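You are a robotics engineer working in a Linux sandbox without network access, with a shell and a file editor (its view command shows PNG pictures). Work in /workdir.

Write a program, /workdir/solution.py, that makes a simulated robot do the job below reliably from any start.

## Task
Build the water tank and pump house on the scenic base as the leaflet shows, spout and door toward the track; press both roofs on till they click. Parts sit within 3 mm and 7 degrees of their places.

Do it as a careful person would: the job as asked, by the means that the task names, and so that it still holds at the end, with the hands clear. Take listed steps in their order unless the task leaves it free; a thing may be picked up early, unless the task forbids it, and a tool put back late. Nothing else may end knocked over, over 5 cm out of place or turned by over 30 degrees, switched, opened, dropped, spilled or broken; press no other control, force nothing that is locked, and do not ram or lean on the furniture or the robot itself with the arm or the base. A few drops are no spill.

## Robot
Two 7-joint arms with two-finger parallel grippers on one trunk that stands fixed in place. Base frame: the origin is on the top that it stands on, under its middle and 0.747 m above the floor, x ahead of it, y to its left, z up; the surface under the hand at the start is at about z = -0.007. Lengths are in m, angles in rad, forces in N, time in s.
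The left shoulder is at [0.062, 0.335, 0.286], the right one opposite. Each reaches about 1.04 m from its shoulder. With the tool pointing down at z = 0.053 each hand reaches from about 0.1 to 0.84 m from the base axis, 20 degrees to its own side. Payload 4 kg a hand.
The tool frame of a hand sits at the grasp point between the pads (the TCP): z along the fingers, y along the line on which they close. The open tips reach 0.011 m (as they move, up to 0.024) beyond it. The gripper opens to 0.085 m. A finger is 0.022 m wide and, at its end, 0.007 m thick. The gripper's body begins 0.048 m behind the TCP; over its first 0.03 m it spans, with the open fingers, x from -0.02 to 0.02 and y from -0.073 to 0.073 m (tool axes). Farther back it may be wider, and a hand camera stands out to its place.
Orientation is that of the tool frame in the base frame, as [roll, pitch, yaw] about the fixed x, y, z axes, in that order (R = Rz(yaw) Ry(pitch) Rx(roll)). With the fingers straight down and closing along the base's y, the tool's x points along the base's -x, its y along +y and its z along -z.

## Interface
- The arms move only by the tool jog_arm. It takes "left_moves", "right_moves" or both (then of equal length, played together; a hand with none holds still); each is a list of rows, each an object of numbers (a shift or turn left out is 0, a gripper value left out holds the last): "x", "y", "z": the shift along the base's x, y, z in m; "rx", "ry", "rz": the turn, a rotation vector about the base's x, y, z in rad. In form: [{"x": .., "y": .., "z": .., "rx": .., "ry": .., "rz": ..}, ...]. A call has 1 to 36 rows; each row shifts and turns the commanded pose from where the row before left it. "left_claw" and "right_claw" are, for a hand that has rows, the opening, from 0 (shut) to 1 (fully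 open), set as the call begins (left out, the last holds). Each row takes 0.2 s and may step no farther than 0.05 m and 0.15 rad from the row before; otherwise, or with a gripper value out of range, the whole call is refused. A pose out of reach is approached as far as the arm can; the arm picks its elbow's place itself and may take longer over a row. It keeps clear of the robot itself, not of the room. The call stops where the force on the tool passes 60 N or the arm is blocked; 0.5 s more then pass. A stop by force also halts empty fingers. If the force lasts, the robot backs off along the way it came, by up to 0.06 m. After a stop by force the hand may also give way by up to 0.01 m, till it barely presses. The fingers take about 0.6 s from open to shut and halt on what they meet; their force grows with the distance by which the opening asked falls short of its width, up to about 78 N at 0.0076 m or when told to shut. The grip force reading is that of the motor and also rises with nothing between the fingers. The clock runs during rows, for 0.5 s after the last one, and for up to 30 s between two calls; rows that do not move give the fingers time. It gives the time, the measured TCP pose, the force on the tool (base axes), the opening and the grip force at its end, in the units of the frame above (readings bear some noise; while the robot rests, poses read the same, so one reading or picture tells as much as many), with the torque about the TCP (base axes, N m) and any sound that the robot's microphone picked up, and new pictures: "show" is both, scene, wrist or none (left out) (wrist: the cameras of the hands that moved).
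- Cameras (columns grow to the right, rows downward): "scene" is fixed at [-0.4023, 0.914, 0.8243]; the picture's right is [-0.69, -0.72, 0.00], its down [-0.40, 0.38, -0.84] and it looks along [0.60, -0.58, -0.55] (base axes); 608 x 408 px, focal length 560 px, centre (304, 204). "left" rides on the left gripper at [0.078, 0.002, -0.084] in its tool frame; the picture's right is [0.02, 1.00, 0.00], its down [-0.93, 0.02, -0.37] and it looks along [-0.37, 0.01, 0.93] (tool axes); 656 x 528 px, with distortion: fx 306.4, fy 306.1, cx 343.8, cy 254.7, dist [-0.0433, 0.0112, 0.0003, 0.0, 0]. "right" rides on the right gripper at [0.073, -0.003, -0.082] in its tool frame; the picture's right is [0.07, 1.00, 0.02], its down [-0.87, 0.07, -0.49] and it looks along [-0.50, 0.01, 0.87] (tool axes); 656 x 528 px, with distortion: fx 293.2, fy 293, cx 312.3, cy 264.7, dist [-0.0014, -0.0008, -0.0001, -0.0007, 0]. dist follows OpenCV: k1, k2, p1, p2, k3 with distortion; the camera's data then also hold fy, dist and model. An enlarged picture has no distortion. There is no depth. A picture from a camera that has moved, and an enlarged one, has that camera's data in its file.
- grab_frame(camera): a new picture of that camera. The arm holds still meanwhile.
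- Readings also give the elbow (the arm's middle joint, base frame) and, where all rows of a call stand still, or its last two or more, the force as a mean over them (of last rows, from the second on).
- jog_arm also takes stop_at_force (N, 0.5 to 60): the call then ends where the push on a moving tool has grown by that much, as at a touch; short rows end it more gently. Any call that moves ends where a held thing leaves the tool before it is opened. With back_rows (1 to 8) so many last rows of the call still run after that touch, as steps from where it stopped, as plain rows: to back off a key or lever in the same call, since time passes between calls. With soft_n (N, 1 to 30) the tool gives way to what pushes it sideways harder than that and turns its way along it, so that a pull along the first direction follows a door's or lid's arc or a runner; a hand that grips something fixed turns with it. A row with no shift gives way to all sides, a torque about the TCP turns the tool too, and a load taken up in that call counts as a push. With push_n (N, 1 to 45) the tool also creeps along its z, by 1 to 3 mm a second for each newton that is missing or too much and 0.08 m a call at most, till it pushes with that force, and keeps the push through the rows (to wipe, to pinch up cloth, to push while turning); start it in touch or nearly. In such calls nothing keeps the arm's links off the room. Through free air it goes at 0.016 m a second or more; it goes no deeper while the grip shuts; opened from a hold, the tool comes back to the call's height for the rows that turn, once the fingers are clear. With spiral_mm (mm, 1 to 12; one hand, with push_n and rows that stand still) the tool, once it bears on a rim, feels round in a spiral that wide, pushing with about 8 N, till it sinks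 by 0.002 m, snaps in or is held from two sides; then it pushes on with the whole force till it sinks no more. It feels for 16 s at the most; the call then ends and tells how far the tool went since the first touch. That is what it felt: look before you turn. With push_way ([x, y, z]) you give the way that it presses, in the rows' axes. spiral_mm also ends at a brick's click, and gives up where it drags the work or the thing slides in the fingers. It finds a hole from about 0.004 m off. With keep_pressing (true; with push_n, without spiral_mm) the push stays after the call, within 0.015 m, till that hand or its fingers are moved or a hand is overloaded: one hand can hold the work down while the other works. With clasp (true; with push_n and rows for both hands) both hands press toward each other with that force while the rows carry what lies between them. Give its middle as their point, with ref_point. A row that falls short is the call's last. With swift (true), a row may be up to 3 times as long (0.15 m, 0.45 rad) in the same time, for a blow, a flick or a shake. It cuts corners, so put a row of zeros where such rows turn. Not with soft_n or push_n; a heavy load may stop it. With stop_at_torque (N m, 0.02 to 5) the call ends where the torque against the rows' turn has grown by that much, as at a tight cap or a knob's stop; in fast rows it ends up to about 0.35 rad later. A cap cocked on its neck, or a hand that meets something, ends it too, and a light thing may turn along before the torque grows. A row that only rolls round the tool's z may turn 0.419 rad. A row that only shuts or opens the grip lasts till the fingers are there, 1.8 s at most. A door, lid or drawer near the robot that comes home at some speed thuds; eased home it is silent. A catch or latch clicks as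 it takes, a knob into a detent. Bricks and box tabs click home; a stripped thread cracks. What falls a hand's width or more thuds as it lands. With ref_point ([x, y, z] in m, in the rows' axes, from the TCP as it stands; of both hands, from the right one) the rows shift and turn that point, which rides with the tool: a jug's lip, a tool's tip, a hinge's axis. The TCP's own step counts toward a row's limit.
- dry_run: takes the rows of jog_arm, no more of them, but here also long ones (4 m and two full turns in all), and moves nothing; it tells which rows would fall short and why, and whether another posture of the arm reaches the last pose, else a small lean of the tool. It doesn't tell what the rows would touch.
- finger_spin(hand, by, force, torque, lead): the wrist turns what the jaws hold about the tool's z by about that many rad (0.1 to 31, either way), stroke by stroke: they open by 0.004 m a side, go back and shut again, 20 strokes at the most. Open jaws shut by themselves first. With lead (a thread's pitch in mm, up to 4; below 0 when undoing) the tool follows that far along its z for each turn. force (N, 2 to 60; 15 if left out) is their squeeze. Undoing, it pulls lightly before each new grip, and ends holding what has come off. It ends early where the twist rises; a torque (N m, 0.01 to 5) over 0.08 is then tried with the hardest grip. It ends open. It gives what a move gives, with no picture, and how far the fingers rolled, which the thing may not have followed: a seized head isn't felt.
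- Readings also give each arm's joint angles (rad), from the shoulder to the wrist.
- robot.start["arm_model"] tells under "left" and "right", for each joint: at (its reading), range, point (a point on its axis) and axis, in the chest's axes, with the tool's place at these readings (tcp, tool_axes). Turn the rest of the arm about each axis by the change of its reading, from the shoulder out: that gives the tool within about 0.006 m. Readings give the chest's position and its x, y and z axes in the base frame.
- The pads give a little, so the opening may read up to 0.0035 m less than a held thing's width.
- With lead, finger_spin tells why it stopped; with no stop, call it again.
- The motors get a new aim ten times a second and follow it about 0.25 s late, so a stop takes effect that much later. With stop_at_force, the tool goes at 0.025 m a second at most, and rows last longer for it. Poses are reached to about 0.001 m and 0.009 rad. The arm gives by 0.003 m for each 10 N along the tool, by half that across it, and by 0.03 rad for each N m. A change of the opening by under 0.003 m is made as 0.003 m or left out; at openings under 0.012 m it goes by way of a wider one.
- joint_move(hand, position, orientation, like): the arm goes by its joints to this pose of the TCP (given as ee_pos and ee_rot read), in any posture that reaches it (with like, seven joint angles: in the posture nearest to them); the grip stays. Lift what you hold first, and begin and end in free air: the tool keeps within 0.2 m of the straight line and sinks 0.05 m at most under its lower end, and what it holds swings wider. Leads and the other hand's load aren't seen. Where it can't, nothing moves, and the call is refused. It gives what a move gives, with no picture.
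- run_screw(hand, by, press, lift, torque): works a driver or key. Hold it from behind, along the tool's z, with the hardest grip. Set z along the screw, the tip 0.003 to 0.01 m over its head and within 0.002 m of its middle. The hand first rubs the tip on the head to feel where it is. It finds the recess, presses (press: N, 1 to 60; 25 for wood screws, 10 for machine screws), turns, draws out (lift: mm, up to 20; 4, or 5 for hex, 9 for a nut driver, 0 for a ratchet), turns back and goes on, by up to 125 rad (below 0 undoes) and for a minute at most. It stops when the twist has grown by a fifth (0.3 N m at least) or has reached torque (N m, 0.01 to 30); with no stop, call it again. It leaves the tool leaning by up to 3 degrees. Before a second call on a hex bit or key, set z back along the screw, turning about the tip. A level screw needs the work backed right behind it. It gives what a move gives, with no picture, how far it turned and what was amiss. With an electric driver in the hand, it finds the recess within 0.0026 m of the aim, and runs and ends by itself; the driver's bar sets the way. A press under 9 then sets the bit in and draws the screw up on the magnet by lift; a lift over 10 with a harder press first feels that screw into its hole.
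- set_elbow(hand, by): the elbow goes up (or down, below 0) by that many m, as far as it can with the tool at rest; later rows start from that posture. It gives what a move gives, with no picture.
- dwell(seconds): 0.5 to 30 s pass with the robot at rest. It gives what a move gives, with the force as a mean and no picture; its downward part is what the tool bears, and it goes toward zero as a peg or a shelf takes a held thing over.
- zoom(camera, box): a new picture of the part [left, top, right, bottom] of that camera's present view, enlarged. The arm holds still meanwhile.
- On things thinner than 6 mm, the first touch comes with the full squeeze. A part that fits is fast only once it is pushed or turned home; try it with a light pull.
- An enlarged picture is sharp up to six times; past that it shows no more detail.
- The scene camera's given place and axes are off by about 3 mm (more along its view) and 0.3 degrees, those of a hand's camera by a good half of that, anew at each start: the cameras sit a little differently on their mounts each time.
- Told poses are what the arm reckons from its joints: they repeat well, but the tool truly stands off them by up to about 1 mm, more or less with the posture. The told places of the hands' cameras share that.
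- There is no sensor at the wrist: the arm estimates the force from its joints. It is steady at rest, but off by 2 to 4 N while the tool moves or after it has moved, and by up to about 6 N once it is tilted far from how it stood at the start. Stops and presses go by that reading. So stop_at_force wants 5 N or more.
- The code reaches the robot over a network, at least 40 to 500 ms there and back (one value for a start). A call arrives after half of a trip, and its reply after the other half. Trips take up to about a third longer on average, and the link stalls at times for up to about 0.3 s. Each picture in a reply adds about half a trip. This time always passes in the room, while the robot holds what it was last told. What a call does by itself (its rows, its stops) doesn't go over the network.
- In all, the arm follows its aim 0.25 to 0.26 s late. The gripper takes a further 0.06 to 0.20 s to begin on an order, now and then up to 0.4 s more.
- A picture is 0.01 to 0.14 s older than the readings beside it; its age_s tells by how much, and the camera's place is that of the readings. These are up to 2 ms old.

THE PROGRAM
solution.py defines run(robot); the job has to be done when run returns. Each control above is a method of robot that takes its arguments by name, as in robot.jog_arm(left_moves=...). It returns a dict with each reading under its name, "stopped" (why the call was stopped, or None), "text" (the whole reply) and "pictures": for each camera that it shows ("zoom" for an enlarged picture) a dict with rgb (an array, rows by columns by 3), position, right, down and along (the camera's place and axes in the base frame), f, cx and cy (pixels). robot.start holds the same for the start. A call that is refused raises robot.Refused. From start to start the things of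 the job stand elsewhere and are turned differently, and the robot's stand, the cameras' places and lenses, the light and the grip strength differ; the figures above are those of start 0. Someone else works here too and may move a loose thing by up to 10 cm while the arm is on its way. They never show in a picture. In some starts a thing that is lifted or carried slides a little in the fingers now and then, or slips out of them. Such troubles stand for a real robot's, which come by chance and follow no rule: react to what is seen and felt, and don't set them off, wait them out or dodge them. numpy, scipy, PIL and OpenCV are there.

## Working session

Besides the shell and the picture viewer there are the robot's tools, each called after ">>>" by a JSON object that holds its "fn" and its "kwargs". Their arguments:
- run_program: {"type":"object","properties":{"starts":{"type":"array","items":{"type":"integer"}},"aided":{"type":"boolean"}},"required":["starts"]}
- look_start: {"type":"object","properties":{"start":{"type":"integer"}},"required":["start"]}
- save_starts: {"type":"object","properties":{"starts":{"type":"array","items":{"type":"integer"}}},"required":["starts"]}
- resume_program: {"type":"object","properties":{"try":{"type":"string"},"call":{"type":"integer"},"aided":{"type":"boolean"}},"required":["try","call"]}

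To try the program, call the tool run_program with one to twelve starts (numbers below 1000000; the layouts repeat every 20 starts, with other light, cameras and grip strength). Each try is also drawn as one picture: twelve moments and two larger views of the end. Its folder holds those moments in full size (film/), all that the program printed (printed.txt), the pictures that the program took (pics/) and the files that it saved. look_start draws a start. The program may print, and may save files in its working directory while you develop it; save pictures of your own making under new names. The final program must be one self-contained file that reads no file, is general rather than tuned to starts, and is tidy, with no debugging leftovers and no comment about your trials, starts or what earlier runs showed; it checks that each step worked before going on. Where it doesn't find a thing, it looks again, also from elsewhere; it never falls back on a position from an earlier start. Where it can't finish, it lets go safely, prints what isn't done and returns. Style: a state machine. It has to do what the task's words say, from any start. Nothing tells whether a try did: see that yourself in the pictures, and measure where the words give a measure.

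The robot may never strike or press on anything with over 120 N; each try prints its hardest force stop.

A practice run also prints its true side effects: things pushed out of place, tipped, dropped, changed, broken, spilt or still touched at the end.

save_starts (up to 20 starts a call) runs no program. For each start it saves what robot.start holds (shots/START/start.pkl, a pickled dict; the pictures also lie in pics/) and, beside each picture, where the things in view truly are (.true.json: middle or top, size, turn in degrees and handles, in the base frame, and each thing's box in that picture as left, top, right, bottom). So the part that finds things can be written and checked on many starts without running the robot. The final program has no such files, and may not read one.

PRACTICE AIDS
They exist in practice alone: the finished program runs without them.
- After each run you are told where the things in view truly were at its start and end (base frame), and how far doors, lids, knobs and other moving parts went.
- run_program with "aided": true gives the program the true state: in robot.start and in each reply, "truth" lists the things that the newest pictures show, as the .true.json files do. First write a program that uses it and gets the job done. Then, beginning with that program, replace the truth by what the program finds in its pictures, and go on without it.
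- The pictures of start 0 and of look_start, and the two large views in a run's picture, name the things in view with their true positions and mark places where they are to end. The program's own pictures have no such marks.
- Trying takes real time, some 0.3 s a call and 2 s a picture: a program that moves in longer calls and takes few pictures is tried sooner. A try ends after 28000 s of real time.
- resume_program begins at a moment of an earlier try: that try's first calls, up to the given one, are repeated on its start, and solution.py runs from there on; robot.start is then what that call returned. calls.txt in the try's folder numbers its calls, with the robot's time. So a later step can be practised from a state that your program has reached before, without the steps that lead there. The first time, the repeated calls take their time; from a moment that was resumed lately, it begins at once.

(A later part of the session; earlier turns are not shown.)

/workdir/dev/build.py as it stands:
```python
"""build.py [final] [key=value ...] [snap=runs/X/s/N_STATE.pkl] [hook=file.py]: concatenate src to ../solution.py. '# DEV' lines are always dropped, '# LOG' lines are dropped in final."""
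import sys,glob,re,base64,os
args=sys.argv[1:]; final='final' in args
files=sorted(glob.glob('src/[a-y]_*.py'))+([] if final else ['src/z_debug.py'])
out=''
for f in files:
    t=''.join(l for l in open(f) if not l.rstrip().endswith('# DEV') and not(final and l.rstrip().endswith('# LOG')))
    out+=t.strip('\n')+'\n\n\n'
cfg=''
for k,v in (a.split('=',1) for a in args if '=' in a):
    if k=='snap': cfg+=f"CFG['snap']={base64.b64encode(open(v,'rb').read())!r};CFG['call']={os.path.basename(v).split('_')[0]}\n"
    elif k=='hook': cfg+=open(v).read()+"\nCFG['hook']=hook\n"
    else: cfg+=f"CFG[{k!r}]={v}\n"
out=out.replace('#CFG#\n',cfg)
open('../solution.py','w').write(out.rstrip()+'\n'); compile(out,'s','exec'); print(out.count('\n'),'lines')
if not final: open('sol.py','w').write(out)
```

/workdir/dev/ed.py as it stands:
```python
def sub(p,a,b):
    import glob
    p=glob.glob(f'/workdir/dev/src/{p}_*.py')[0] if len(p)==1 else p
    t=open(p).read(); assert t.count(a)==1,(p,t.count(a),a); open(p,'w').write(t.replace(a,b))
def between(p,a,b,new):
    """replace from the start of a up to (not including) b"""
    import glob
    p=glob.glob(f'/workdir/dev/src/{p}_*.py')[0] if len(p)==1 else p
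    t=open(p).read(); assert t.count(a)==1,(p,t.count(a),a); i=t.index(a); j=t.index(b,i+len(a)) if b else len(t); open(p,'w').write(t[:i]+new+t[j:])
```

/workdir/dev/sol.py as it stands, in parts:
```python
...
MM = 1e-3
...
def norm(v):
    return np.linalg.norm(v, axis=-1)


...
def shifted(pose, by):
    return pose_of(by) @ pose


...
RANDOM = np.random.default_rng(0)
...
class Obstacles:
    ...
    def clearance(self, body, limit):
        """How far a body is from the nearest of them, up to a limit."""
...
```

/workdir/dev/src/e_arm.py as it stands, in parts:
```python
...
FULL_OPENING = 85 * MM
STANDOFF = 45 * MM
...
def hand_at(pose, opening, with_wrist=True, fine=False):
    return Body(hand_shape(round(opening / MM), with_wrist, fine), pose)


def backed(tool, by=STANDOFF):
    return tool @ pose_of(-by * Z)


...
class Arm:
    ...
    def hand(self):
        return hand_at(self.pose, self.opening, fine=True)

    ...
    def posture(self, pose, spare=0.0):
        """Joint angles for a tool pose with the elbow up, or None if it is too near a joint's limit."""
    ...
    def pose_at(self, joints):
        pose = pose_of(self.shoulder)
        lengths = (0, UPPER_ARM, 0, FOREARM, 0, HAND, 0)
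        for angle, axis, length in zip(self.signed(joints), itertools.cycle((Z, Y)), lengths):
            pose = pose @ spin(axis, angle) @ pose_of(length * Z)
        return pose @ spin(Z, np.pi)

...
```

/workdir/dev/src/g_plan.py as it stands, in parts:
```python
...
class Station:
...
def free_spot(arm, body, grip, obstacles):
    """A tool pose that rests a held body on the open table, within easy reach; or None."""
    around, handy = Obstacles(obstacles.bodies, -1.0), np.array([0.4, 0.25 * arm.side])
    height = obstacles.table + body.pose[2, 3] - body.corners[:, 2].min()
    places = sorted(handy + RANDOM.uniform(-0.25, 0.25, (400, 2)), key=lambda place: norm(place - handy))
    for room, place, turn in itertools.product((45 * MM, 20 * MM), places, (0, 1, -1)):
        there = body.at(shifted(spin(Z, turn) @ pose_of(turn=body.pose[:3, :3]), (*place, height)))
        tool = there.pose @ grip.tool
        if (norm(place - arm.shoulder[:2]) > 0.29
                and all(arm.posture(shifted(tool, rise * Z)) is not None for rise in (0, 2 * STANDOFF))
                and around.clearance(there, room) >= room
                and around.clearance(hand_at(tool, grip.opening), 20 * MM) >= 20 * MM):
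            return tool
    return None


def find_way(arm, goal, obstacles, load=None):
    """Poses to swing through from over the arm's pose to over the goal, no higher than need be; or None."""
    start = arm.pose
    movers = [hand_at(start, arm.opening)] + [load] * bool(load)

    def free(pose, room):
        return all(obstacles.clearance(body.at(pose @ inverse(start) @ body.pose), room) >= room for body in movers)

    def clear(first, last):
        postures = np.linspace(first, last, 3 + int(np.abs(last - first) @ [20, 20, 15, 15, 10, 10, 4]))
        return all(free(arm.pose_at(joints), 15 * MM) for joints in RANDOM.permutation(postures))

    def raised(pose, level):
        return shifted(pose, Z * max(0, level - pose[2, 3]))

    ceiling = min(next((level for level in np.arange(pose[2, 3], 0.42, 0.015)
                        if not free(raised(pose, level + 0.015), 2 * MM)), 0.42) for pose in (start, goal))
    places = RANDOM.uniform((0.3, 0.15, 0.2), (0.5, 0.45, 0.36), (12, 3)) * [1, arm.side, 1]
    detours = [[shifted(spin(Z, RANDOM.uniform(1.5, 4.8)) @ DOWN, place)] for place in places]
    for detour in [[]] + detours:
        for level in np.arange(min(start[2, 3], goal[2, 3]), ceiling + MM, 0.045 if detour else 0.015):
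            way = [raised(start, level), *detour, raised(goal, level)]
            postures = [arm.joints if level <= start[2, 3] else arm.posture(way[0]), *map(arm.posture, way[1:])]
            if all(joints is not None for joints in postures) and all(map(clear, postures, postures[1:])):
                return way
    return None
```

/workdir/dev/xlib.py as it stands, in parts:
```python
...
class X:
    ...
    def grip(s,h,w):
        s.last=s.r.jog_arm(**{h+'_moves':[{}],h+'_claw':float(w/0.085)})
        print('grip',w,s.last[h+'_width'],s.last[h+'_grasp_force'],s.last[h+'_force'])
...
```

```bash
cd /workdir/dev; cat > /tmp/e.py <<'EOF'
from ed import *
sub('g','''        if (norm(place - arm.shoulder[:2]) > 0.29
                and all(arm.posture(shifted(tool, rise * Z)) is not None for rise in (0, 2 * STANDOFF))
                and around.clearance(there, room) >= room
                and around.clearance(hand_at(tool, grip.opening), 20 * MM) >= 20 * MM):
            return tool
''','''        hands = hand_at(tool, grip.opening), hand_at(backed(tool), FULL_OPENING)
        if (norm(place - arm.shoulder[:2]) > 0.29
                and all(arm.posture(shifted(hand.pose, rise * Z)) is not None for hand in hands for rise in (0, 0.06))
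                and around.clearance(there, room) >= room
                and all(around.clearance(hand, 20 * MM) >= 20 * MM for hand in hands)):
            return tool
''')
sub('g','''    def clear(first, last):
        postures = np.linspace(first, last, 3 + int(np.abs(last - first) @ [20, 20, 15, 15, 10, 10, 4]))
        return all(free(arm.pose_at(joints), 15 * MM) for joints in RANDOM.permutation(postures))
''','''    def clear(first, last, room):
        postures = np.linspace(first, last, 3 + int(np.abs(last - first) @ [20, 20, 15, 15, 10, 10, 4]))
        return all(free(arm.pose_at(joints), room) for joints in RANDOM.permutation(postures))
''')
sub('g','''    for detour in [[]] + detours:
''','''    for room, detour in itertools.product((15 * MM, 6 * MM), [[]] + detours):
''')
sub('g','''            if all(joints is not None for joints in postures) and all(map(clear, postures, postures[1:])):
                return way
''','''            if (all(joints is not None for joints in postures)
                    and all(clear(*pair, room) for pair in itertools.pairwise(postures))):
                return way
''')
EOF
python /tmp/e.py 2>&1 || PYTHONPATH=. python /tmp/e.py; python build.py verbose=1 limit=6000
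```

```text
Traceback (most recent call last):
  File "/tmp/e.py", line 1, in <module>
    from ed import *
ModuleNotFoundError: No module named 'ed'
2109 lines
```

>>> {"fn": "run_program", "kwargs": {"starts": [12,15,17,1,5,2], "aided": true}}

```text
start 12: the program ran to its end; ended at 1853 s after 830 calls; force stops 0; side effects: none; picture: runs/012_start12/film.png
truly, at the start (base frame, m): scenic base middle [0.332, -0.063, 0.02], turned -105.0 degrees; red pipe casing middle [0.378, 0.373, 0.018], turned -77.0 degrees; timber frame middle [0.358, 0.331, 0.024], turned 75.0 degrees; timber frame middle [0.345, 0.283, 0.024], turned 75.0 degrees; tank platform middle [0.446, 0.282, 0.005], turned 14.0 degrees; water tank middle [0.401, 0.125, 0.022], turned -68.0 degrees; white model ladder middle [0.316, 0.171, 0.048], turned -105.0 degrees; door wall middle [0.249, -0.264, 0.016], turned -158.0 degrees; two-window wall middle [0.21, -0.262, 0.016], turned -100.0 degrees; end wall middle [0.209, -0.335, 0.016], turned -112.0 degrees; end wall middle [0.186, -0.394, 0.016], turned -49.0 degrees; brick chimney middle [0.232, -0.227, 0.01], turned -83.0 degrees; round green roof middle [0.423, 0.193, 0.013], turned -179.0 degrees; grey gabled roof middle [0.311, -0.273, 0.011], turned -14.0 degrees; water stop leaflet middle [0.533, -0.083, 0.125], turned -103.0 degrees; water tank parts board middle [0.379, 0.235, 0.0], turned -105.0 degrees
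truly, at the end (base frame, m): scenic base middle [0.331, -0.063, 0.02], turned -105.0 degrees; red pipe casing middle [0.36, -0.007, 0.038], turned -105.0 degrees; timber frame middle [0.355, -0.028, 0.038], turned 75.0 degrees; timber frame middle [0.366, 0.014, 0.038], turned 75.0 degrees; tank platform middle [0.36, -0.007, 0.065], turned -105.0 degrees; water tank middle [0.352, -0.005, 0.091], turned -105.0 degrees; white model ladder middle [0.351, -0.044, 0.062], turned -105.0 degrees; door wall middle [0.313, -0.132, 0.03], turned 75.0 degrees; two-window wall middle [0.349, -0.142, 0.03], turned 75.0 degrees; end wall middle [0.338, -0.113, 0.03], turned -15.0 degrees; end wall middle [0.325, -0.16, 0.03], turned 165.0 degrees; brick chimney middle [0.331, -0.137, 0.076], turned -105.0 degrees; round green roof middle [0.361, -0.007, 0.124], turned 141.0 degrees; grey gabled roof middle [0.331, -0.137, 0.056], turned 74.0 degrees; pump house parts board middle [0.242, -0.322, 0.003], turned -110.0 degrees; water tank parts board middle [0.379, 0.235, 0.0], turned -105.0 degrees
pipe casing | l c0.0 w18+12 z36 o0 t0 | miss 1.3 | short -0.2 | check q0.84 [ 0.2 -0.5  0.1] 0.3
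inspect: something has been moved
timber frame | l c0.8 w52+12 z38 o0 t0 | miss 1.2 | short 0.5 | check q0.69 [ 0.2 -0.2  0.5] 0.2
inspect: something has been moved
timber frame | l c0.3 w52+12 z38 o0 t0 | miss 1.9 | short -0.1 | check q0.71 [-0.2 -0.3  0. ] 0.4
inspect: something has been moved
tank platform | l c0.3 w58+12 z1 o0 t0 | miss 1.8 | short 0.4 | check q0.82 [0.3 0.  0.5] 0.6
water tank | l c0.1 w52+12 z29 o0 t0 | miss 2.1 | short -0.0 | check q0.74 [ 0.3 -0.5  0. ] 0.2
round roof | l c0.1 w14+12 z19 o0 t0 | miss 2.5 | miss 1.2 | short 1.4 | press 15.0 0.6 | check q0.71 [0.3 0.3 0.5] 0.9
ladder | l c1.1 w13+12 z85 o5 t0 | miss 0.8 | short 0.3 | check q0.75 [ 0.2 -0.3  0.3] 0.1
door wall | r c1.6 w4+12 z24 o2 t15 | miss 2.4 | short -0.1 | check q0.73 [-0.2  0.6  0.3] 0.9
two-window wall | r c3.5 w4+12 z25 o4 t30 | miss 1.7 | short 0.4 | check q0.72 [0.2 0.5 0.2] 0.6
insert: the end wall caught on the way in
end wall | r c7.6 w4+12 z25 o4 t30 ASIDE | r c1.6 w4+12 z24 o0 t0 | miss 3.2 | miss 0.7 | short 30.1 | spiral 29.6 | r c1.6 w4+12 z24 o0 t0 | miss 2.9 | miss 0.8 | short 0.2 | check q0.59 [0.2 0.1 0.2] 0.7
inspect: the end wall is not where it seemed to be
viewpoint: stopped (right hand): the arm was blocked (forearm on something outside); the commanded pose is now the measured one
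end wall | r c9.6 w32+12 z24 o4 t30 ASIDE | r c1.6 w4+12 z24 o0 t0 | miss 0.9 | short 0.4 | check q0.75 [0.1 0.4 0. ] 0.7
gabled roof | r c0.2 w17+12 z17 o0 t0 | miss 1.2 | short 1.5 | press 15.0 0.3 | check q0.86 [ 0.2 -0.   0. ] 0.2
chimney | r c1.4 w13+12 z11 o2 t15 | miss 2.0 | short -0.1 | check q0.72 [-0.4 -0.3 -0. ] 0.8
The water tank and the pump house are built.
real 2181 s, cpu 355 s, 830 calls, 286 pictures

start 15: the program ran to its end; ended at 1174 s after 625 calls; force stops 0; side effects: none; picture: runs/012_start15/film.png
truly, at the start (base frame, m): scenic base middle [0.31, -0.042, 0.018], turned -91.0 degrees; red pipe casing middle [0.205, 0.26, 0.021], turned -158.0 degrees; timber frame middle [0.242, 0.342, 0.021], turned 89.0 degrees; timber frame middle [0.23, 0.309, 0.021], turned 88.0 degrees; tank platform middle [0.318, 0.332, 0.003], turned -101.0 degrees; water tank middle [0.329, 0.235, 0.019], turned -38.0 degrees; white model ladder middle [0.24, 0.185, 0.044], turned -91.0 degrees; door wall middle [0.251, -0.277, 0.014], turned -19.0 degrees; two-window wall middle [0.221, -0.253, 0.014], turned -164.0 degrees; end wall middle [0.207, -0.316, 0.014], turned 34.0 degrees; end wall middle [0.192, -0.368, 0.014], turned -93.0 degrees; brick chimney middle [0.268, -0.428, 0.008], turned 74.0 degrees; round green roof middle [0.345, 0.15, 0.011], turned -87.0 degrees; grey gabled roof middle [0.316, -0.252, 0.009], turned 21.0 degrees; water stop leaflet middle [0.542, 0.006, 0.124], turned -91.0 degrees; water tank parts board middle [0.284, 0.258, -0.002], turned -91.0 degrees
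truly, at the end (base frame, m): scenic base middle [0.309, -0.042, 0.018], turned -91.0 degrees; red pipe casing middle [0.323, 0.017, 0.034], turned -91.0 degrees; timber frame middle [0.323, -0.004, 0.035], turned -91.0 degrees; timber frame middle [0.323, 0.037, 0.035], turned 89.0 degrees; tank platform middle [0.323, 0.016, 0.06], turned -90.0 degrees; water tank middle [0.315, 0.016, 0.085], turned -89.0 degrees; white model ladder middle [0.322, -0.02, 0.057], turned -91.0 degrees; door wall middle [0.309, -0.11, 0.027], turned -91.0 degrees; end wall middle [0.327, -0.087, 0.027], turned 179.0 degrees; end wall middle [0.327, -0.134, 0.027], turned 180.0 degrees; brick chimney middle [0.327, -0.11, 0.07], turned 180.0 degrees; round green roof middle [0.323, 0.016, 0.116], turned -98.0 degrees; grey gabled roof middle [0.327, -0.11, 0.052], turned 89.0 degrees; pump house parts board middle [0.237, -0.316, 0.001], turned -117.0 degrees; water tank parts board middle [0.284, 0.258, -0.002], turned -91.0 degrees
pipe casing | l c3.3 w18+12 z37 o4 t30 | miss 2.3 | short 0.1 | check q0.79 [0.3 0.2 0.1] 0.2
timber frame | l c3.3 w5+12 z39 o24 t15 | miss 2.1 | short -0.1 | check q0.73 [ 0.1 -0.2 -0. ] 0.3
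carry: there is no free viewpoint
viewpoint: there is no clear way
carry: there is no free viewpoint
viewpoint: there is no clear way
timber frame | l c3.3 w52+12 z39 o4 t30 | miss 1.4 | short 0.3 | check q0.73 [ 0.4 -0.1  0. ] 0.5
plan: there is no room to grip the tank platform
plan: there is no room to grip the tank platform
tank platform | l c4.1 w58+12 z5 o0 t0 | miss 0.7 | short -0.3 | check q0.79 [-0.3 -0.6  0.2] 0.4
water tank | l c0.1 w52+12 z29 o0 t0 | miss 1.6 | short -0.0 | check q0.83 [ 0.1 -0.1  0. ] 1.4
round roof | l c0.1 w14+12 z19 o0 t0 | miss 1.2 | short 1.0 | press 15.0 -0.3 | check q0.68 [ 0.3 -0.2 -0.3] 1.2
viewpoint: there is no clear way
ladder | l c1.2 w13+12 z85 o5 t0 | miss 3.9 | miss 0.5 | short 0.6 | check q0.71 [-0.1 -0.1  0.5] 0.2
door wall | r c1.6 w4+12 z24 o2 t15 | miss 4.1 | miss 1.1 | short 0.4 | check q0.64 [-0.8  0.7  1.3] 2.0
two-window wall | r c1.7 w4+12 z24 o2 t15 | miss 1.6 | short -0.4 | check q0.72 [0.3 0.2 0. ] 0.4
end wall | r c7.6 w4+12 z25 o4 t30 ASIDE | r c3.1 w4+12 z24 o0 t0 | miss 0.9 | short -0.1 | check q0.70 [ 0.   0.1 -0.1] 0.5
end wall | r c9.6 w32+12 z24 o4 t30 ASIDE | r c3.0 w4+12 z24 o0 t0 | miss 1.1 | short 27.2 | spiral 0.5 | check q0.72 [-0.   0.2  0. ] 1.2
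gabled roof | r c0.0 w17+12 z17 o0 t0 | miss 2.6 | miss 0.7 | short 0.9 | press 15.0 0.2 | check q0.85 [-0.2  0.3  0.3] 0.1
chimney | r c1.3 w13+12 z11 o2 t15 | miss 3.2 | miss 0.5 | short -0.2 | check q0.73 [0.2 0.  0.1] 0.8
The water tank and the pump house are built.
real 1559 s, cpu 301 s, 625 calls, 179 pictures

start 17: the program ran to its end; ended at 1545 s after 754 calls; force stops 0; side effects: none; picture: runs/012_start17/film.png
truly, at the start (base frame, m): scenic base middle [0.348, -0.043, 0.018], turned -101.0 degrees; red pipe casing middle [0.276, 0.291, 0.016], turned -65.0 degrees; timber frame middle [0.351, 0.346, 0.022], turned 79.0 degrees; timber frame middle [0.335, 0.317, 0.022], turned 78.0 degrees; tank platform middle [0.447, 0.374, 0.002], turned -58.0 degrees; water tank middle [0.402, 0.241, 0.02], turned -142.0 degrees; white model ladder middle [0.321, 0.194, 0.045], turned -101.0 degrees; door wall middle [0.215, -0.277, 0.014], turned -140.0 degrees; two-window wall middle [0.244, -0.282, 0.014], turned 21.0 degrees; end wall middle [0.228, -0.343, 0.014], turned -127.0 degrees; end wall middle [0.21, -0.399, 0.014], turned -89.0 degrees; brick chimney middle [0.22, -0.313, 0.009], turned 68.0 degrees; round green roof middle [0.445, 0.135, 0.01], turned 167.0 degrees; grey gabled roof middle [0.274, -0.411, 0.01], turned -28.0 degrees; water stop leaflet middle [0.563, -0.108, 0.125], turned -100.0 degrees; water tank parts board middle [0.376, 0.257, -0.001], turned -101.0 degrees
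truly, at the end (base frame, m): scenic base middle [0.348, -0.043, 0.018], turned -101.0 degrees; red pipe casing middle [0.372, 0.012, 0.035], turned -101.0 degrees; timber frame middle [0.368, -0.009, 0.035], turned 79.0 degrees; timber frame middle [0.376, 0.031, 0.035], turned -101.0 degrees; tank platform middle [0.372, 0.01, 0.061], turned -101.0 degrees; water tank middle [0.363, 0.012, 0.085], turned -101.0 degrees; white model ladder middle [0.365, -0.024, 0.058], turned -100.0 degrees; door wall middle [0.337, -0.11, 0.028], turned 79.0 degrees; two-window wall middle [0.371, -0.116, 0.028], turned 79.0 degrees; end wall middle [0.358, -0.09, 0.028], turned -12.0 degrees; end wall middle [0.349, -0.136, 0.028], turned -12.0 degrees; brick chimney middle [0.354, -0.113, 0.07], turned 79.0 degrees; round green roof middle [0.371, 0.01, 0.116], turned 108.0 degrees; grey gabled roof middle [0.354, -0.113, 0.052], turned 79.0 degrees; water tank parts board middle [0.376, 0.257, -0.001], turned -101.0 degrees; pump house parts board middle [0.251, -0.328, 0.002], turned -95.0 degrees
pipe casing | l c1.3 w18+12 z36 o2 t15 | miss 1.7 | short 0.1 | check q0.83 [ 0.1  0.2 -0. ] 0.4
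timber frame | l c0.3 w52+12 z38 o0 t0 | miss 1.6 | short 0.1 | check q0.70 [-0.1 -0.3  0.2] 0.1
timber frame | l c0.2 w52+12 z38 o0 t0 | miss 0.7 | short 0.6 | check q0.73 [ 0.4 -0.   0.4] 0.1
tank platform | l c0.7 w58+12 z1 o0 t0 | miss 3.3 | miss 0.6 | short 0.2 | check q0.80 [-0.5 -0.2 -0.1] 0.2
water tank | l c0.0 w52+12 z29 o0 t0 | miss 2.4 | short -0.1 | check q0.82 [ 0.1  0.  -0. ] 0.6
round roof | l c0.6 w14+12 z19 o0 t0 | miss 1.9 | short 1.4 | press 15.0 1.1 | press 25.0 -0.6 | press 35.0 -1.7 | check q0.76 [-0.4 -0.2  0.5] 0.8
ladder | l c1.2 w13+12 z85 o5 t0 | miss 0.9 | short 0.8 | check q0.68 [-0.1 -0.2  0.7] 0.8
door wall | r c6.0 w4+5 z26 o1 t15 | miss 1.7 | short 0.1 | check q0.72 [ 0.6  0.3 -0. ] 0.8
inspect: the two-window wall is not where it seemed to be
inspect: the two-window wall is not where it seemed to be
take: the two-window wall is no longer where it was
two-window wall | r c11.0 w44+12 z36 o2 t105 HANDOVER | r c11.0 w44+12 z25 o5 t90 HANDOVER | miss 2.2 | short 0.4 | check q0.75 [ 0.2 -0.4  0.1] 0.1
end wall | r c7.6 w4+12 z25 o4 t30 ASIDE | r c3.2 w4+12 z24 o0 t0 | miss 2.3 | short -0.1 | check q0.74 [0.1 0.3 0. ] 1.8
end wall | r c9.6 w32+12 z24 o4 t30 ASIDE | r c3.1 w4+12 z24 o0 t0 | miss 1.5 | short -0.0 | check q0.75 [-0.1  0.1 -0. ] 1.8
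carry: stopped (right hand): the held thing left the tool; the commanded pose is now the measured one
gabled roof | r c2.3 w17+12 z19 o7 t15 | r c0.5 w17+12 z17 o0 t0 | miss 2.0 | short 1.3 | press 15.0 1.3 | press 25.0 1.2 | press 35.0 -1.8 | check q0.88 [ 0.1 -0.2 -0.3] 0.2
chimney | r c3.2 w13+12 z12 o4 t30 | miss 1.1 | short 0.1 | check q0.76 [0. 0. 0.] 0.3
The water tank and the pump house are built.
real 1859 s, cpu 309 s, 754 calls, 238 pictures

start 1: the program ran to its end; ended at 1190 s after 571 calls; force stops 0; side effects: none; picture: runs/012_start1/film.png
truly, at the start (base frame, m): scenic base middle [0.366, 0.014, 0.023], turned -92.0 degrees; red pipe casing middle [0.249, 0.455, 0.021], turned 0.0 degrees; timber frame middle [0.313, 0.386, 0.027], turned 84.0 degrees; timber frame middle [0.305, 0.331, 0.027], turned 77.0 degrees; tank platform middle [0.389, 0.39, 0.007], turned 7.0 degrees; water tank middle [0.382, 0.301, 0.025], turned 12.0 degrees; white model ladder middle [0.301, 0.241, 0.05], turned -92.0 degrees; door wall middle [0.294, -0.183, 0.019], turned 69.0 degrees; two-window wall middle [0.316, -0.216, 0.019], turned 73.0 degrees; end wall middle [0.308, -0.258, 0.019], turned 166.0 degrees; end wall middle [0.302, -0.317, 0.019], turned 67.0 degrees; brick chimney middle [0.323, -0.368, 0.007], turned -98.0 degrees; round green roof middle [0.38, 0.216, 0.016], turned 151.0 degrees; grey gabled roof middle [0.396, -0.244, 0.014], turned 19.0 degrees; water stop leaflet middle [0.584, -0.031, 0.128], turned -96.0 degrees; pump house parts board middle [0.33, -0.245, 0.006], turned -101.0 degrees
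truly, at the end (base frame, m): scenic base middle [0.367, 0.014, 0.023], turned -92.0 degrees; red pipe casing middle [0.382, 0.075, 0.04], turned -2.0 degrees; timber frame middle [0.382, 0.053, 0.04], turned -92.0 degrees; timber frame middle [0.384, 0.096, 0.04], turned -92.0 degrees; tank platform middle [0.382, 0.074, 0.067], turned -92.0 degrees; water tank middle [0.374, 0.074, 0.092], turned -92.0 degrees; white model ladder middle [0.381, 0.037, 0.064], turned -92.0 degrees; door wall middle [0.365, -0.056, 0.032], turned 88.0 degrees; end wall middle [0.383, -0.081, 0.032], turned -2.0 degrees; brick chimney middle [0.383, -0.057, 0.077], turned -93.0 degrees; round green roof middle [0.382, 0.073, 0.125], turned 121.0 degrees; grey gabled roof middle [0.383, -0.057, 0.058], turned 88.0 degrees; water tank parts board middle [0.348, 0.315, 0.003], turned -92.0 degrees; pump house parts board middle [0.33, -0.245, 0.006], turned -101.0 degrees
pipe casing | l c1.4 w18+12 z36 o2 t15 | miss 2.0 | short 0.3 | check q0.82 [-0.1  0.3  0.1] 0.2
timber frame | l c0.2 w52+12 z38 o0 t0 | miss 1.9 | short 5.1 | spiral -1.0 | check q0.66 [-0.1  0.   0.2] 0.2
timber frame | l c0.1 w52+12 z38 o0 t0 | miss 2.9 | miss 0.5 | short 0.5 | check q0.70 [-0.1 -0.3  0.2] 0.3
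tank platform | l c0.4 w55+12 z1 o0 t0 | miss 2.8 | miss 0.7 | short 0.3 | check q0.68 [-0.8 -0.4 -0. ] 0.2
water tank | l c0.2 w52+12 z29 o0 t0 | miss 3.0 | miss 0.6 | short -0.5 | check q0.83 [ 0.  -0.1 -0.2] 0.8
round roof | l c0.1 w14+12 z19 o0 t0 | miss 2.2 | short 0.6 | press 15.0 -3.5 | check q0.68 [-0.1 -0.1  0.3] 0.5
ladder | l c1.2 w13+12 z85 o5 t0 | miss 2.5 | miss 0.7 | short 0.0 | check q0.66 [0.2 0.6 0.1] 0.2
door wall | r c0.2 w4+12 z24 o0 t0 | miss 3.1 | miss 0.4 | short -0.0 | check q0.73 [ 0.2 -0.1 -0.1] 0.5
two-window wall | r c0.1 w4+12 z24 o0 t0 | miss 1.2 | short -0.0 | check q0.80 [ 0.1 -0.3  0. ] 0.9
end wall | r c2.0 w4+12 z24 o0 t0 | miss 4.9 | miss 0.8 | short 5.6 | check q0.60 [-0.3 -0.2  0.1] 1.4
end wall | r c2.1 w4+12 z24 o0 t0 | miss 2.9 | miss 0.8 | short 0.1 | check q0.74 [0.2 0.  0. ] 0.7
gabled roof | r c0.0 w17+12 z17 o0 t0 | miss 1.5 | short 1.1 | press 15.0 -0.0 | check q0.78 [0.  0.1 0. ] 0.1
chimney | r c0.1 w13+12 z11 o0 t0 | miss 2.4 | short 1.5 | check q0.72 [-0.2 -0.1  0.1] 1.2
The water tank and the pump house are built.
real 1427 s, cpu 161 s, 571 calls, 171 pictures

start 5: the program ran to its end; ended at 1253 s after 637 calls; force stops 0; side effects: none; picture: runs/012_start5/film.png
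truly, at the start (base frame, m): scenic base middle [0.31, 0.02, 0.019], turned -96.0 degrees; red pipe casing middle [0.245, 0.298, 0.023], turned -73.0 degrees; timber frame middle [0.292, 0.397, 0.023], turned 97.0 degrees; timber frame middle [0.28, 0.364, 0.023], turned 85.0 degrees; tank platform middle [0.403, 0.402, 0.003], turned -150.0 degrees; water tank middle [0.345, 0.336, 0.021], turned -84.0 degrees; white model ladder middle [0.271, 0.246, 0.048], turned -95.0 degrees; door wall middle [0.207, -0.208, 0.015], turned 78.0 degrees; two-window wall middle [0.269, -0.226, 0.015], turned 83.0 degrees; end wall middle [0.216, -0.293, 0.015], turned 168.0 degrees; end wall middle [0.206, -0.341, 0.015], turned 48.0 degrees; brick chimney middle [0.244, -0.169, 0.008], turned 13.0 degrees; round green roof middle [0.367, 0.252, 0.012], turned 170.0 degrees; grey gabled roof middle [0.342, -0.276, 0.01], turned 95.0 degrees; water stop leaflet middle [0.512, -0.061, 0.123], turned -96.0 degrees; water tank parts board middle [0.323, 0.322, -0.002], turned -95.0 degrees
truly, at the end (base frame, m): scenic base middle [0.312, 0.021, 0.019], turned -97.0 degrees; red pipe casing middle [0.333, 0.082, 0.037], turned -6.0 degrees; timber frame middle [0.331, 0.06, 0.037], turned 84.0 degrees; timber frame middle [0.336, 0.104, 0.037], turned -96.0 degrees; tank platform middle [0.333, 0.082, 0.065], turned 84.0 degrees; water tank middle [0.323, 0.083, 0.091], turned -96.0 degrees; white model ladder middle [0.329, 0.043, 0.062], turned -96.0 degrees; door wall middle [0.305, -0.052, 0.029], turned -97.0 degrees; two-window wall middle [0.343, -0.056, 0.029], turned -97.0 degrees; end wall middle [0.32, -0.079, 0.029], turned 174.0 degrees; brick chimney middle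 [0.323, -0.054, 0.075], turned 84.0 degrees; round green roof middle [0.332, 0.082, 0.125], turned 117.0 degrees; grey gabled roof middle [0.323, -0.054, 0.056], turned 83.0 degrees; water tank parts board middle [0.323, 0.322, -0.002], turned -95.0 degrees; pump house parts board middle [0.26, -0.269, 0.002], turned -102.0 degrees; water stop leaflet middle [0.512, -0.061, 0.123], turned -96.0 degrees
pipe casing | l c2.5 w18+12 z35 o3 t15 | miss 0.8 | short 0.0 | check q0.84 [-0.3 -0.2 -0. ] 0.2
timber frame | l c1.7 w52+12 z38 o2 t15 | miss 1.5 | short -0.1 | check q0.73 [ 0.5 -0.1  0.2] 0.3
carry: stopped (left hand): the held thing left the tool; the commanded pose is now the measured one
timber frame | l c0.1 w52+12 z38 o0 t0 | l c3.4 w52+12 z39 o3 t30 | miss 0.8 | short 0.3 | check q0.72 [-0.2 -0.3  0.2] 0.2
tank platform | l c0.1 w58+12 z2 o0 t0 | miss 1.7 | short -0.2 | check q0.83 [-0.1  0.1 -0.1] 0.4
water tank | l c0.0 w52+12 z29 o0 t0 | miss 1.5 | short -0.1 | check q0.81 [-0.  -0.4  0. ] 0.6
round roof | l c0.1 w14+12 z20 o0 t0 | miss 4.6 | miss 2.4 | short 0.6 | press 15.0 -0.3 | check q0.72 [ 0.6 -0.1 -0.2] 0.9
ladder | l c1.1 w13+12 z85 o5 t0 | miss 2.6 | miss 0.9 | short 0.1 | check q0.78 [ 0.4 -0.4  0.2] 0.2
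door wall | r c1.5 w4+12 z24 o2 t15 | miss 1.5 | short -0.6 | check q0.72 [ 0.9  0.4 -0.1] 1.7
two-window wall | r c1.7 w4+12 z24 o2 t15 | miss 0.7 | short 34.6 | spiral -0.6 | check q0.78 [ 0.5 -0.   0.1] 0.5
take: stopped in row 2 (left hand): the held thing left the tool; the commanded pose is now the measured one
end wall | l c6.8 w4+12 z24 o0 t0 | r c5.8 w4+12 z24 o2 t15 | miss 0.8 | short -0.1 | check q0.76 [ 0.3 -0.  -0.1] 0.3
end wall | r c8.4 w4+12 z31 o6 t30 | miss 0.8 | short -0.0 | check q0.72 [0.2 0.3 0.1] 0.8
gabled roof | r c0.1 w17+12 z18 o0 t0 | miss 1.2 | short 1.2 | press 15.0 0.0 | check q0.89 [ 0.1  0.1 -0. ] 0.3
chimney | l c0.1 w13+12 z11 o0 t0 | miss 1.4 | short 3.2 | spiral -0.5 | check q0.76 [-0.3  0.4  0.1] 0.5
The water tank and the pump house are built.
real 1573 s, cpu 214 s, 637 calls, 193 pictures

start 2: the program ran to its end; ended at 1140 s after 558 calls; force stops 0; side effects: none; picture: runs/012_start2/film.png
truly, at the start (base frame, m): scenic base middle [0.36, 0.05, 0.028], turned -79.0 degrees; red pipe casing middle [0.166, 0.337, 0.026], turned 68.0 degrees; timber frame middle [0.214, 0.398, 0.032], turned 118.0 degrees; timber frame middle [0.221, 0.369, 0.032], turned 101.0 degrees; tank platform middle [0.306, 0.464, 0.012], turned 83.0 degrees; water tank middle [0.342, 0.35, 0.03], turned 180.0 degrees; white model ladder middle [0.244, 0.252, 0.057], turned -79.0 degrees; door wall middle [0.372, -0.154, 0.024], turned 40.0 degrees; two-window wall middle [0.334, -0.179, 0.024], turned -73.0 degrees; end wall middle [0.368, -0.262, 0.024], turned -59.0 degrees; end wall middle [0.363, -0.302, 0.024], turned -87.0 degrees; brick chimney middle [0.426, -0.304, 0.017], turned -25.0 degrees; round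 green roof middle [0.436, -0.163, 0.021], turned 5.0 degrees; grey gabled roof middle [0.335, 0.235, 0.019], turned -83.0 degrees; water stop leaflet middle [0.572, 0.139, 0.132], turned -80.0 degrees; pump house parts board middle [0.388, -0.216, 0.011], turned -82.0 degrees
truly, at the end (base frame, m): scenic base middle [0.36, 0.051, 0.028], turned -79.0 degrees; red pipe casing middle [0.362, 0.115, 0.046], turned -169.0 degrees; timber frame middle [0.366, 0.094, 0.046], turned 101.0 degrees; timber frame middle [0.358, 0.137, 0.046], turned 101.0 degrees; tank platform middle [0.362, 0.116, 0.074], turned -79.0 degrees; water tank middle [0.354, 0.115, 0.101], turned -79.0 degrees; white model ladder middle [0.37, 0.077, 0.071], turned -79.0 degrees; door wall middle [0.376, -0.021, 0.038], turned 101.0 degrees; two-window wall middle [0.413, -0.014, 0.038], turned -79.0 degrees; end wall middle [0.389, 0.007, 0.038], turned 12.0 degrees; end wall middle [0.399, -0.042, 0.038], turned -169.0 degrees; brick chimney middle [0.394, -0.018, 0.085], turned 11.0 degrees; round green roof middle [0.363, 0.116, 0.135], turned 29.0 degrees; grey gabled roof middle [0.394, -0.018, 0.065], turned 101.0 degrees; water tank parts board middle [0.274, 0.339, 0.007], turned -79.0 degrees; pump house parts board middle [0.388, -0.216, 0.011], turned -82.0 degrees
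pipe casing | l c3.2 w18+12 z37 o3 t30 | miss 1.4 | short 0.1 | check q0.86 [ 0.1 -0.   0.2] 0.3
timber frame | l c3.5 w5+12 z40 o24 t15 | miss 1.8 | short 0.3 | check q0.75 [ 0.4 -0.1  0.1] 0.1
timber frame | l c3.3 w5+12 z40 o24 t15 | miss 1.2 | short 0.2 | check q0.76 [ 0.3 -0.3  0. ] 0.1
tank platform | l c0.2 w58+12 z2 o0 t0 | miss 1.3 | short 0.4 | check q0.81 [-0.3 -0.4  0.1] 0.4
water tank | l c0.2 w52+12 z29 o0 t0 | miss 2.2 | short -0.1 | check q0.83 [ 0.1 -0.   0. ] 1.2
round roof | r c0.1 w14+12 z20 o0 t0 | miss 2.3 | short 1.0 | press 15.0 1.1 | press 25.0 -2.8 | press 35.0 -4.8 | check q0.70 [ 0.2  0.  -1.8] 0.7
round roof | check q0.85 [-0.1 -0.2  0. ] 0.3
ladder | l c2.4 w13+12 z84 o3 t15 | miss 1.1 | short 0.6 | check q0.73 [0.3 0.4 0.5] 0.4
door wall | r c0.2 w4+12 z24 o0 t0 | miss 1.6 | short -0.6 | check q0.77 [ 0.2 -0.1 -0.1] 0.4
two-window wall | r c0.2 w4+12 z24 o0 t0 | miss 1.4 | short 0.2 | check q0.78 [ 0.3  0.3 -0.1] 0.2
end wall | r c1.1 w4+12 z24 o0 t0 | miss 2.2 | short 29.4 | spiral 0.1 | check q0.75 [ 0.  -0.   0.1] 0.8
end wall | r c1.1 w4+12 z24 o0 t0 | miss 1.6 | short 0.2 | check q0.73 [ 0.1 -0.  -0.3] 0.6
gabled roof | l c0.2 w17+12 z18 o0 t0 | miss 2.3 | short 1.4 | press 15.0 1.4 | press 25.0 1.4 | press 35.0 -0.1 | check q0.89 [-0.  -0.1  0. ] 0.2
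chimney | r c0.1 w13+12 z11 o0 t0 | miss 1.6 | short 0.5 | check q0.77 [0.2 0.  0.1] 0.5
The water tank and the pump house are built.
real 1478 s, cpu 186 s, 558 calls, 159 pictures
```

```bash
cd /workdir; cd runs/012_start12; grep -n -B8 -A6 'blocked' log.txt | cut -c1-200; grep -n -A25 "blocked" texts.txt | cut -c1-200 | head -40
```

```text
782-SET_DOWN call 713 t=1612 real=1921 end wall
783-    714 joi r   -> [ 397.9 -380.7   60.6] F[ 0.3  1.8 -4. ] w31.6 g46   
784-    715 jog r [  0.    0.  -27.2] stop_at_force=8.00 -> [ 398.1 -380.5   36.8] F[ 0.5 -0.1 -0.3] w31.6 g47  in row 19 (right hand): the force on the tool changed by as much as was asked; the comma
785-    716 jog r  right_claw=0.52 -> [ 398.1 -380.5   36.7] F[ 0.3 -0.1 -0.8] w43.6 g0   
786-    717 jog r [21.5 -6.3 39. ]  -> [ 411.8 -384.7   73.5] F[ 2.6  1.6 -2.8] w43.6 g0   {'the right forearm leant on something, up to 42 N': '', 'hardest press of base, trunk or arm so far': '42 N'
787-CHOOSE call 717 t=1624 real=1931 end wall
788-INSPECT call 717 t=1624 real=1931 end wall
789-    718 jog r  right_claw=1.00 -> [ 412.3 -384.9   73.2] F[ 0.5  1.2 -3.3] w84.8 g0   {'the right forearm leant on something, up to 50 N': '', 'hardest press of base, trunk or arm so far': '50 N'}
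790:    719 joi r   -> [ 413.2 -384.3   75.1] F[2.6 1.1 0. ] w84.8 g0  (right hand): the arm was blocked (forearm on something outside); the commanded pose is now the measur {'the right forearm leant 
791-    720 joi r   -> [ 416.1 -384.2  163.7] F[ 2.3 -0.3 -3.1] w84.8 g0   {'the right forearm leant on something, up to 7 N': '', 'hardest press of base, trunk or arm so far': '50 N', 'stops so far':
792-    723 jog r [ 0.  0. 30.] stop_at_force=12.00 -> [ 415.9 -384.2  193.7] F[ 0.1  0.6 -4.4] w84.8 g0   {'hardest press of base, trunk or arm so far': '50 N', 'stops so far': 1}
793-    724 joi r   -> [ 393.  -351.2  193.5] F[ 2.3 -1.2 -0.9] w84.8 g0   {'hardest press of base, trunk or arm so far': '50 N', 'stops so far': 1}
794-    725 jog r [  0.1  -0.  -29.7] stop_at_force=12.00 -> [ 393.3 -351.5  163.2] F[ 2.   0.3 -1.7] w84.8 g0   {'hardest press of base, trunk or arm so far': '50 N', 'stops so far': 1}
795-  m284 sight end wall g24 p257+2 q=0.82 0.66  err [-0.7  0.9 -1.3] yaw 0.4 tilt 0/0
796-  m285 sight gabled roof g1 p259+1 q=0.80 0.80 0.80 moved [-1.7 -0.4  0.9] [ 0.  -0.   0.1] err [-0.9  0.9  1.1] yaw 0.6 tilt 0/0
273:stopped (right hand): the arm was blocked (forearm on something outside); the commanded pose is now the measured one
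274---- 720
275-t: 1628.6
276-left_ee_pos: [0.3804, 0.3995, 0.2799]
277-left_ee_rot: [3.138, -0.005, 1.567]
278-left_force: [-1.0, -1.0, -0.4]
279-left_moment: [0.2, -0.2, 0.17]
280-left_width: 0.0852
281-left_grasp_force: 0.2
282-left_joint angles: [-0.131, 0.08, 0.091, 1.869, -0.003, 1.19, -1.344]
283-left_elbow: [0.0931, 0.3401, 0.7048]
284-right_ee_pos: [0.4161, -0.3842, 0.1637]
285-right_ee_rot: [3.139, 0.375, -0.279]
286-right_force: [2.3, -0.3, -3.1]
287-right_moment: [-0.05, 0.43, -0.25]
288-right_width: 0.0848
289-right_grasp_force: 0.1
290-right_joint angles: [-0.175, 0.559, 0.014, 1.665, -0.04, 1.292, -0.073]
291-right_elbow: [0.279, -0.3739, 0.6431]
292-the right forearm leant on something, up to 7 N
293-chest position: [0.0, 0.0, 0.2857]
294-chest axes: [[1.0, 0.0, 0.0], [0.0, 1.0, 0.0], [0.0, 0.0, 1.0]]
295-hardest press of base, trunk or arm so far: 50 N
296-stops so far: 1
297---- 723
298-t: 1632.6
```

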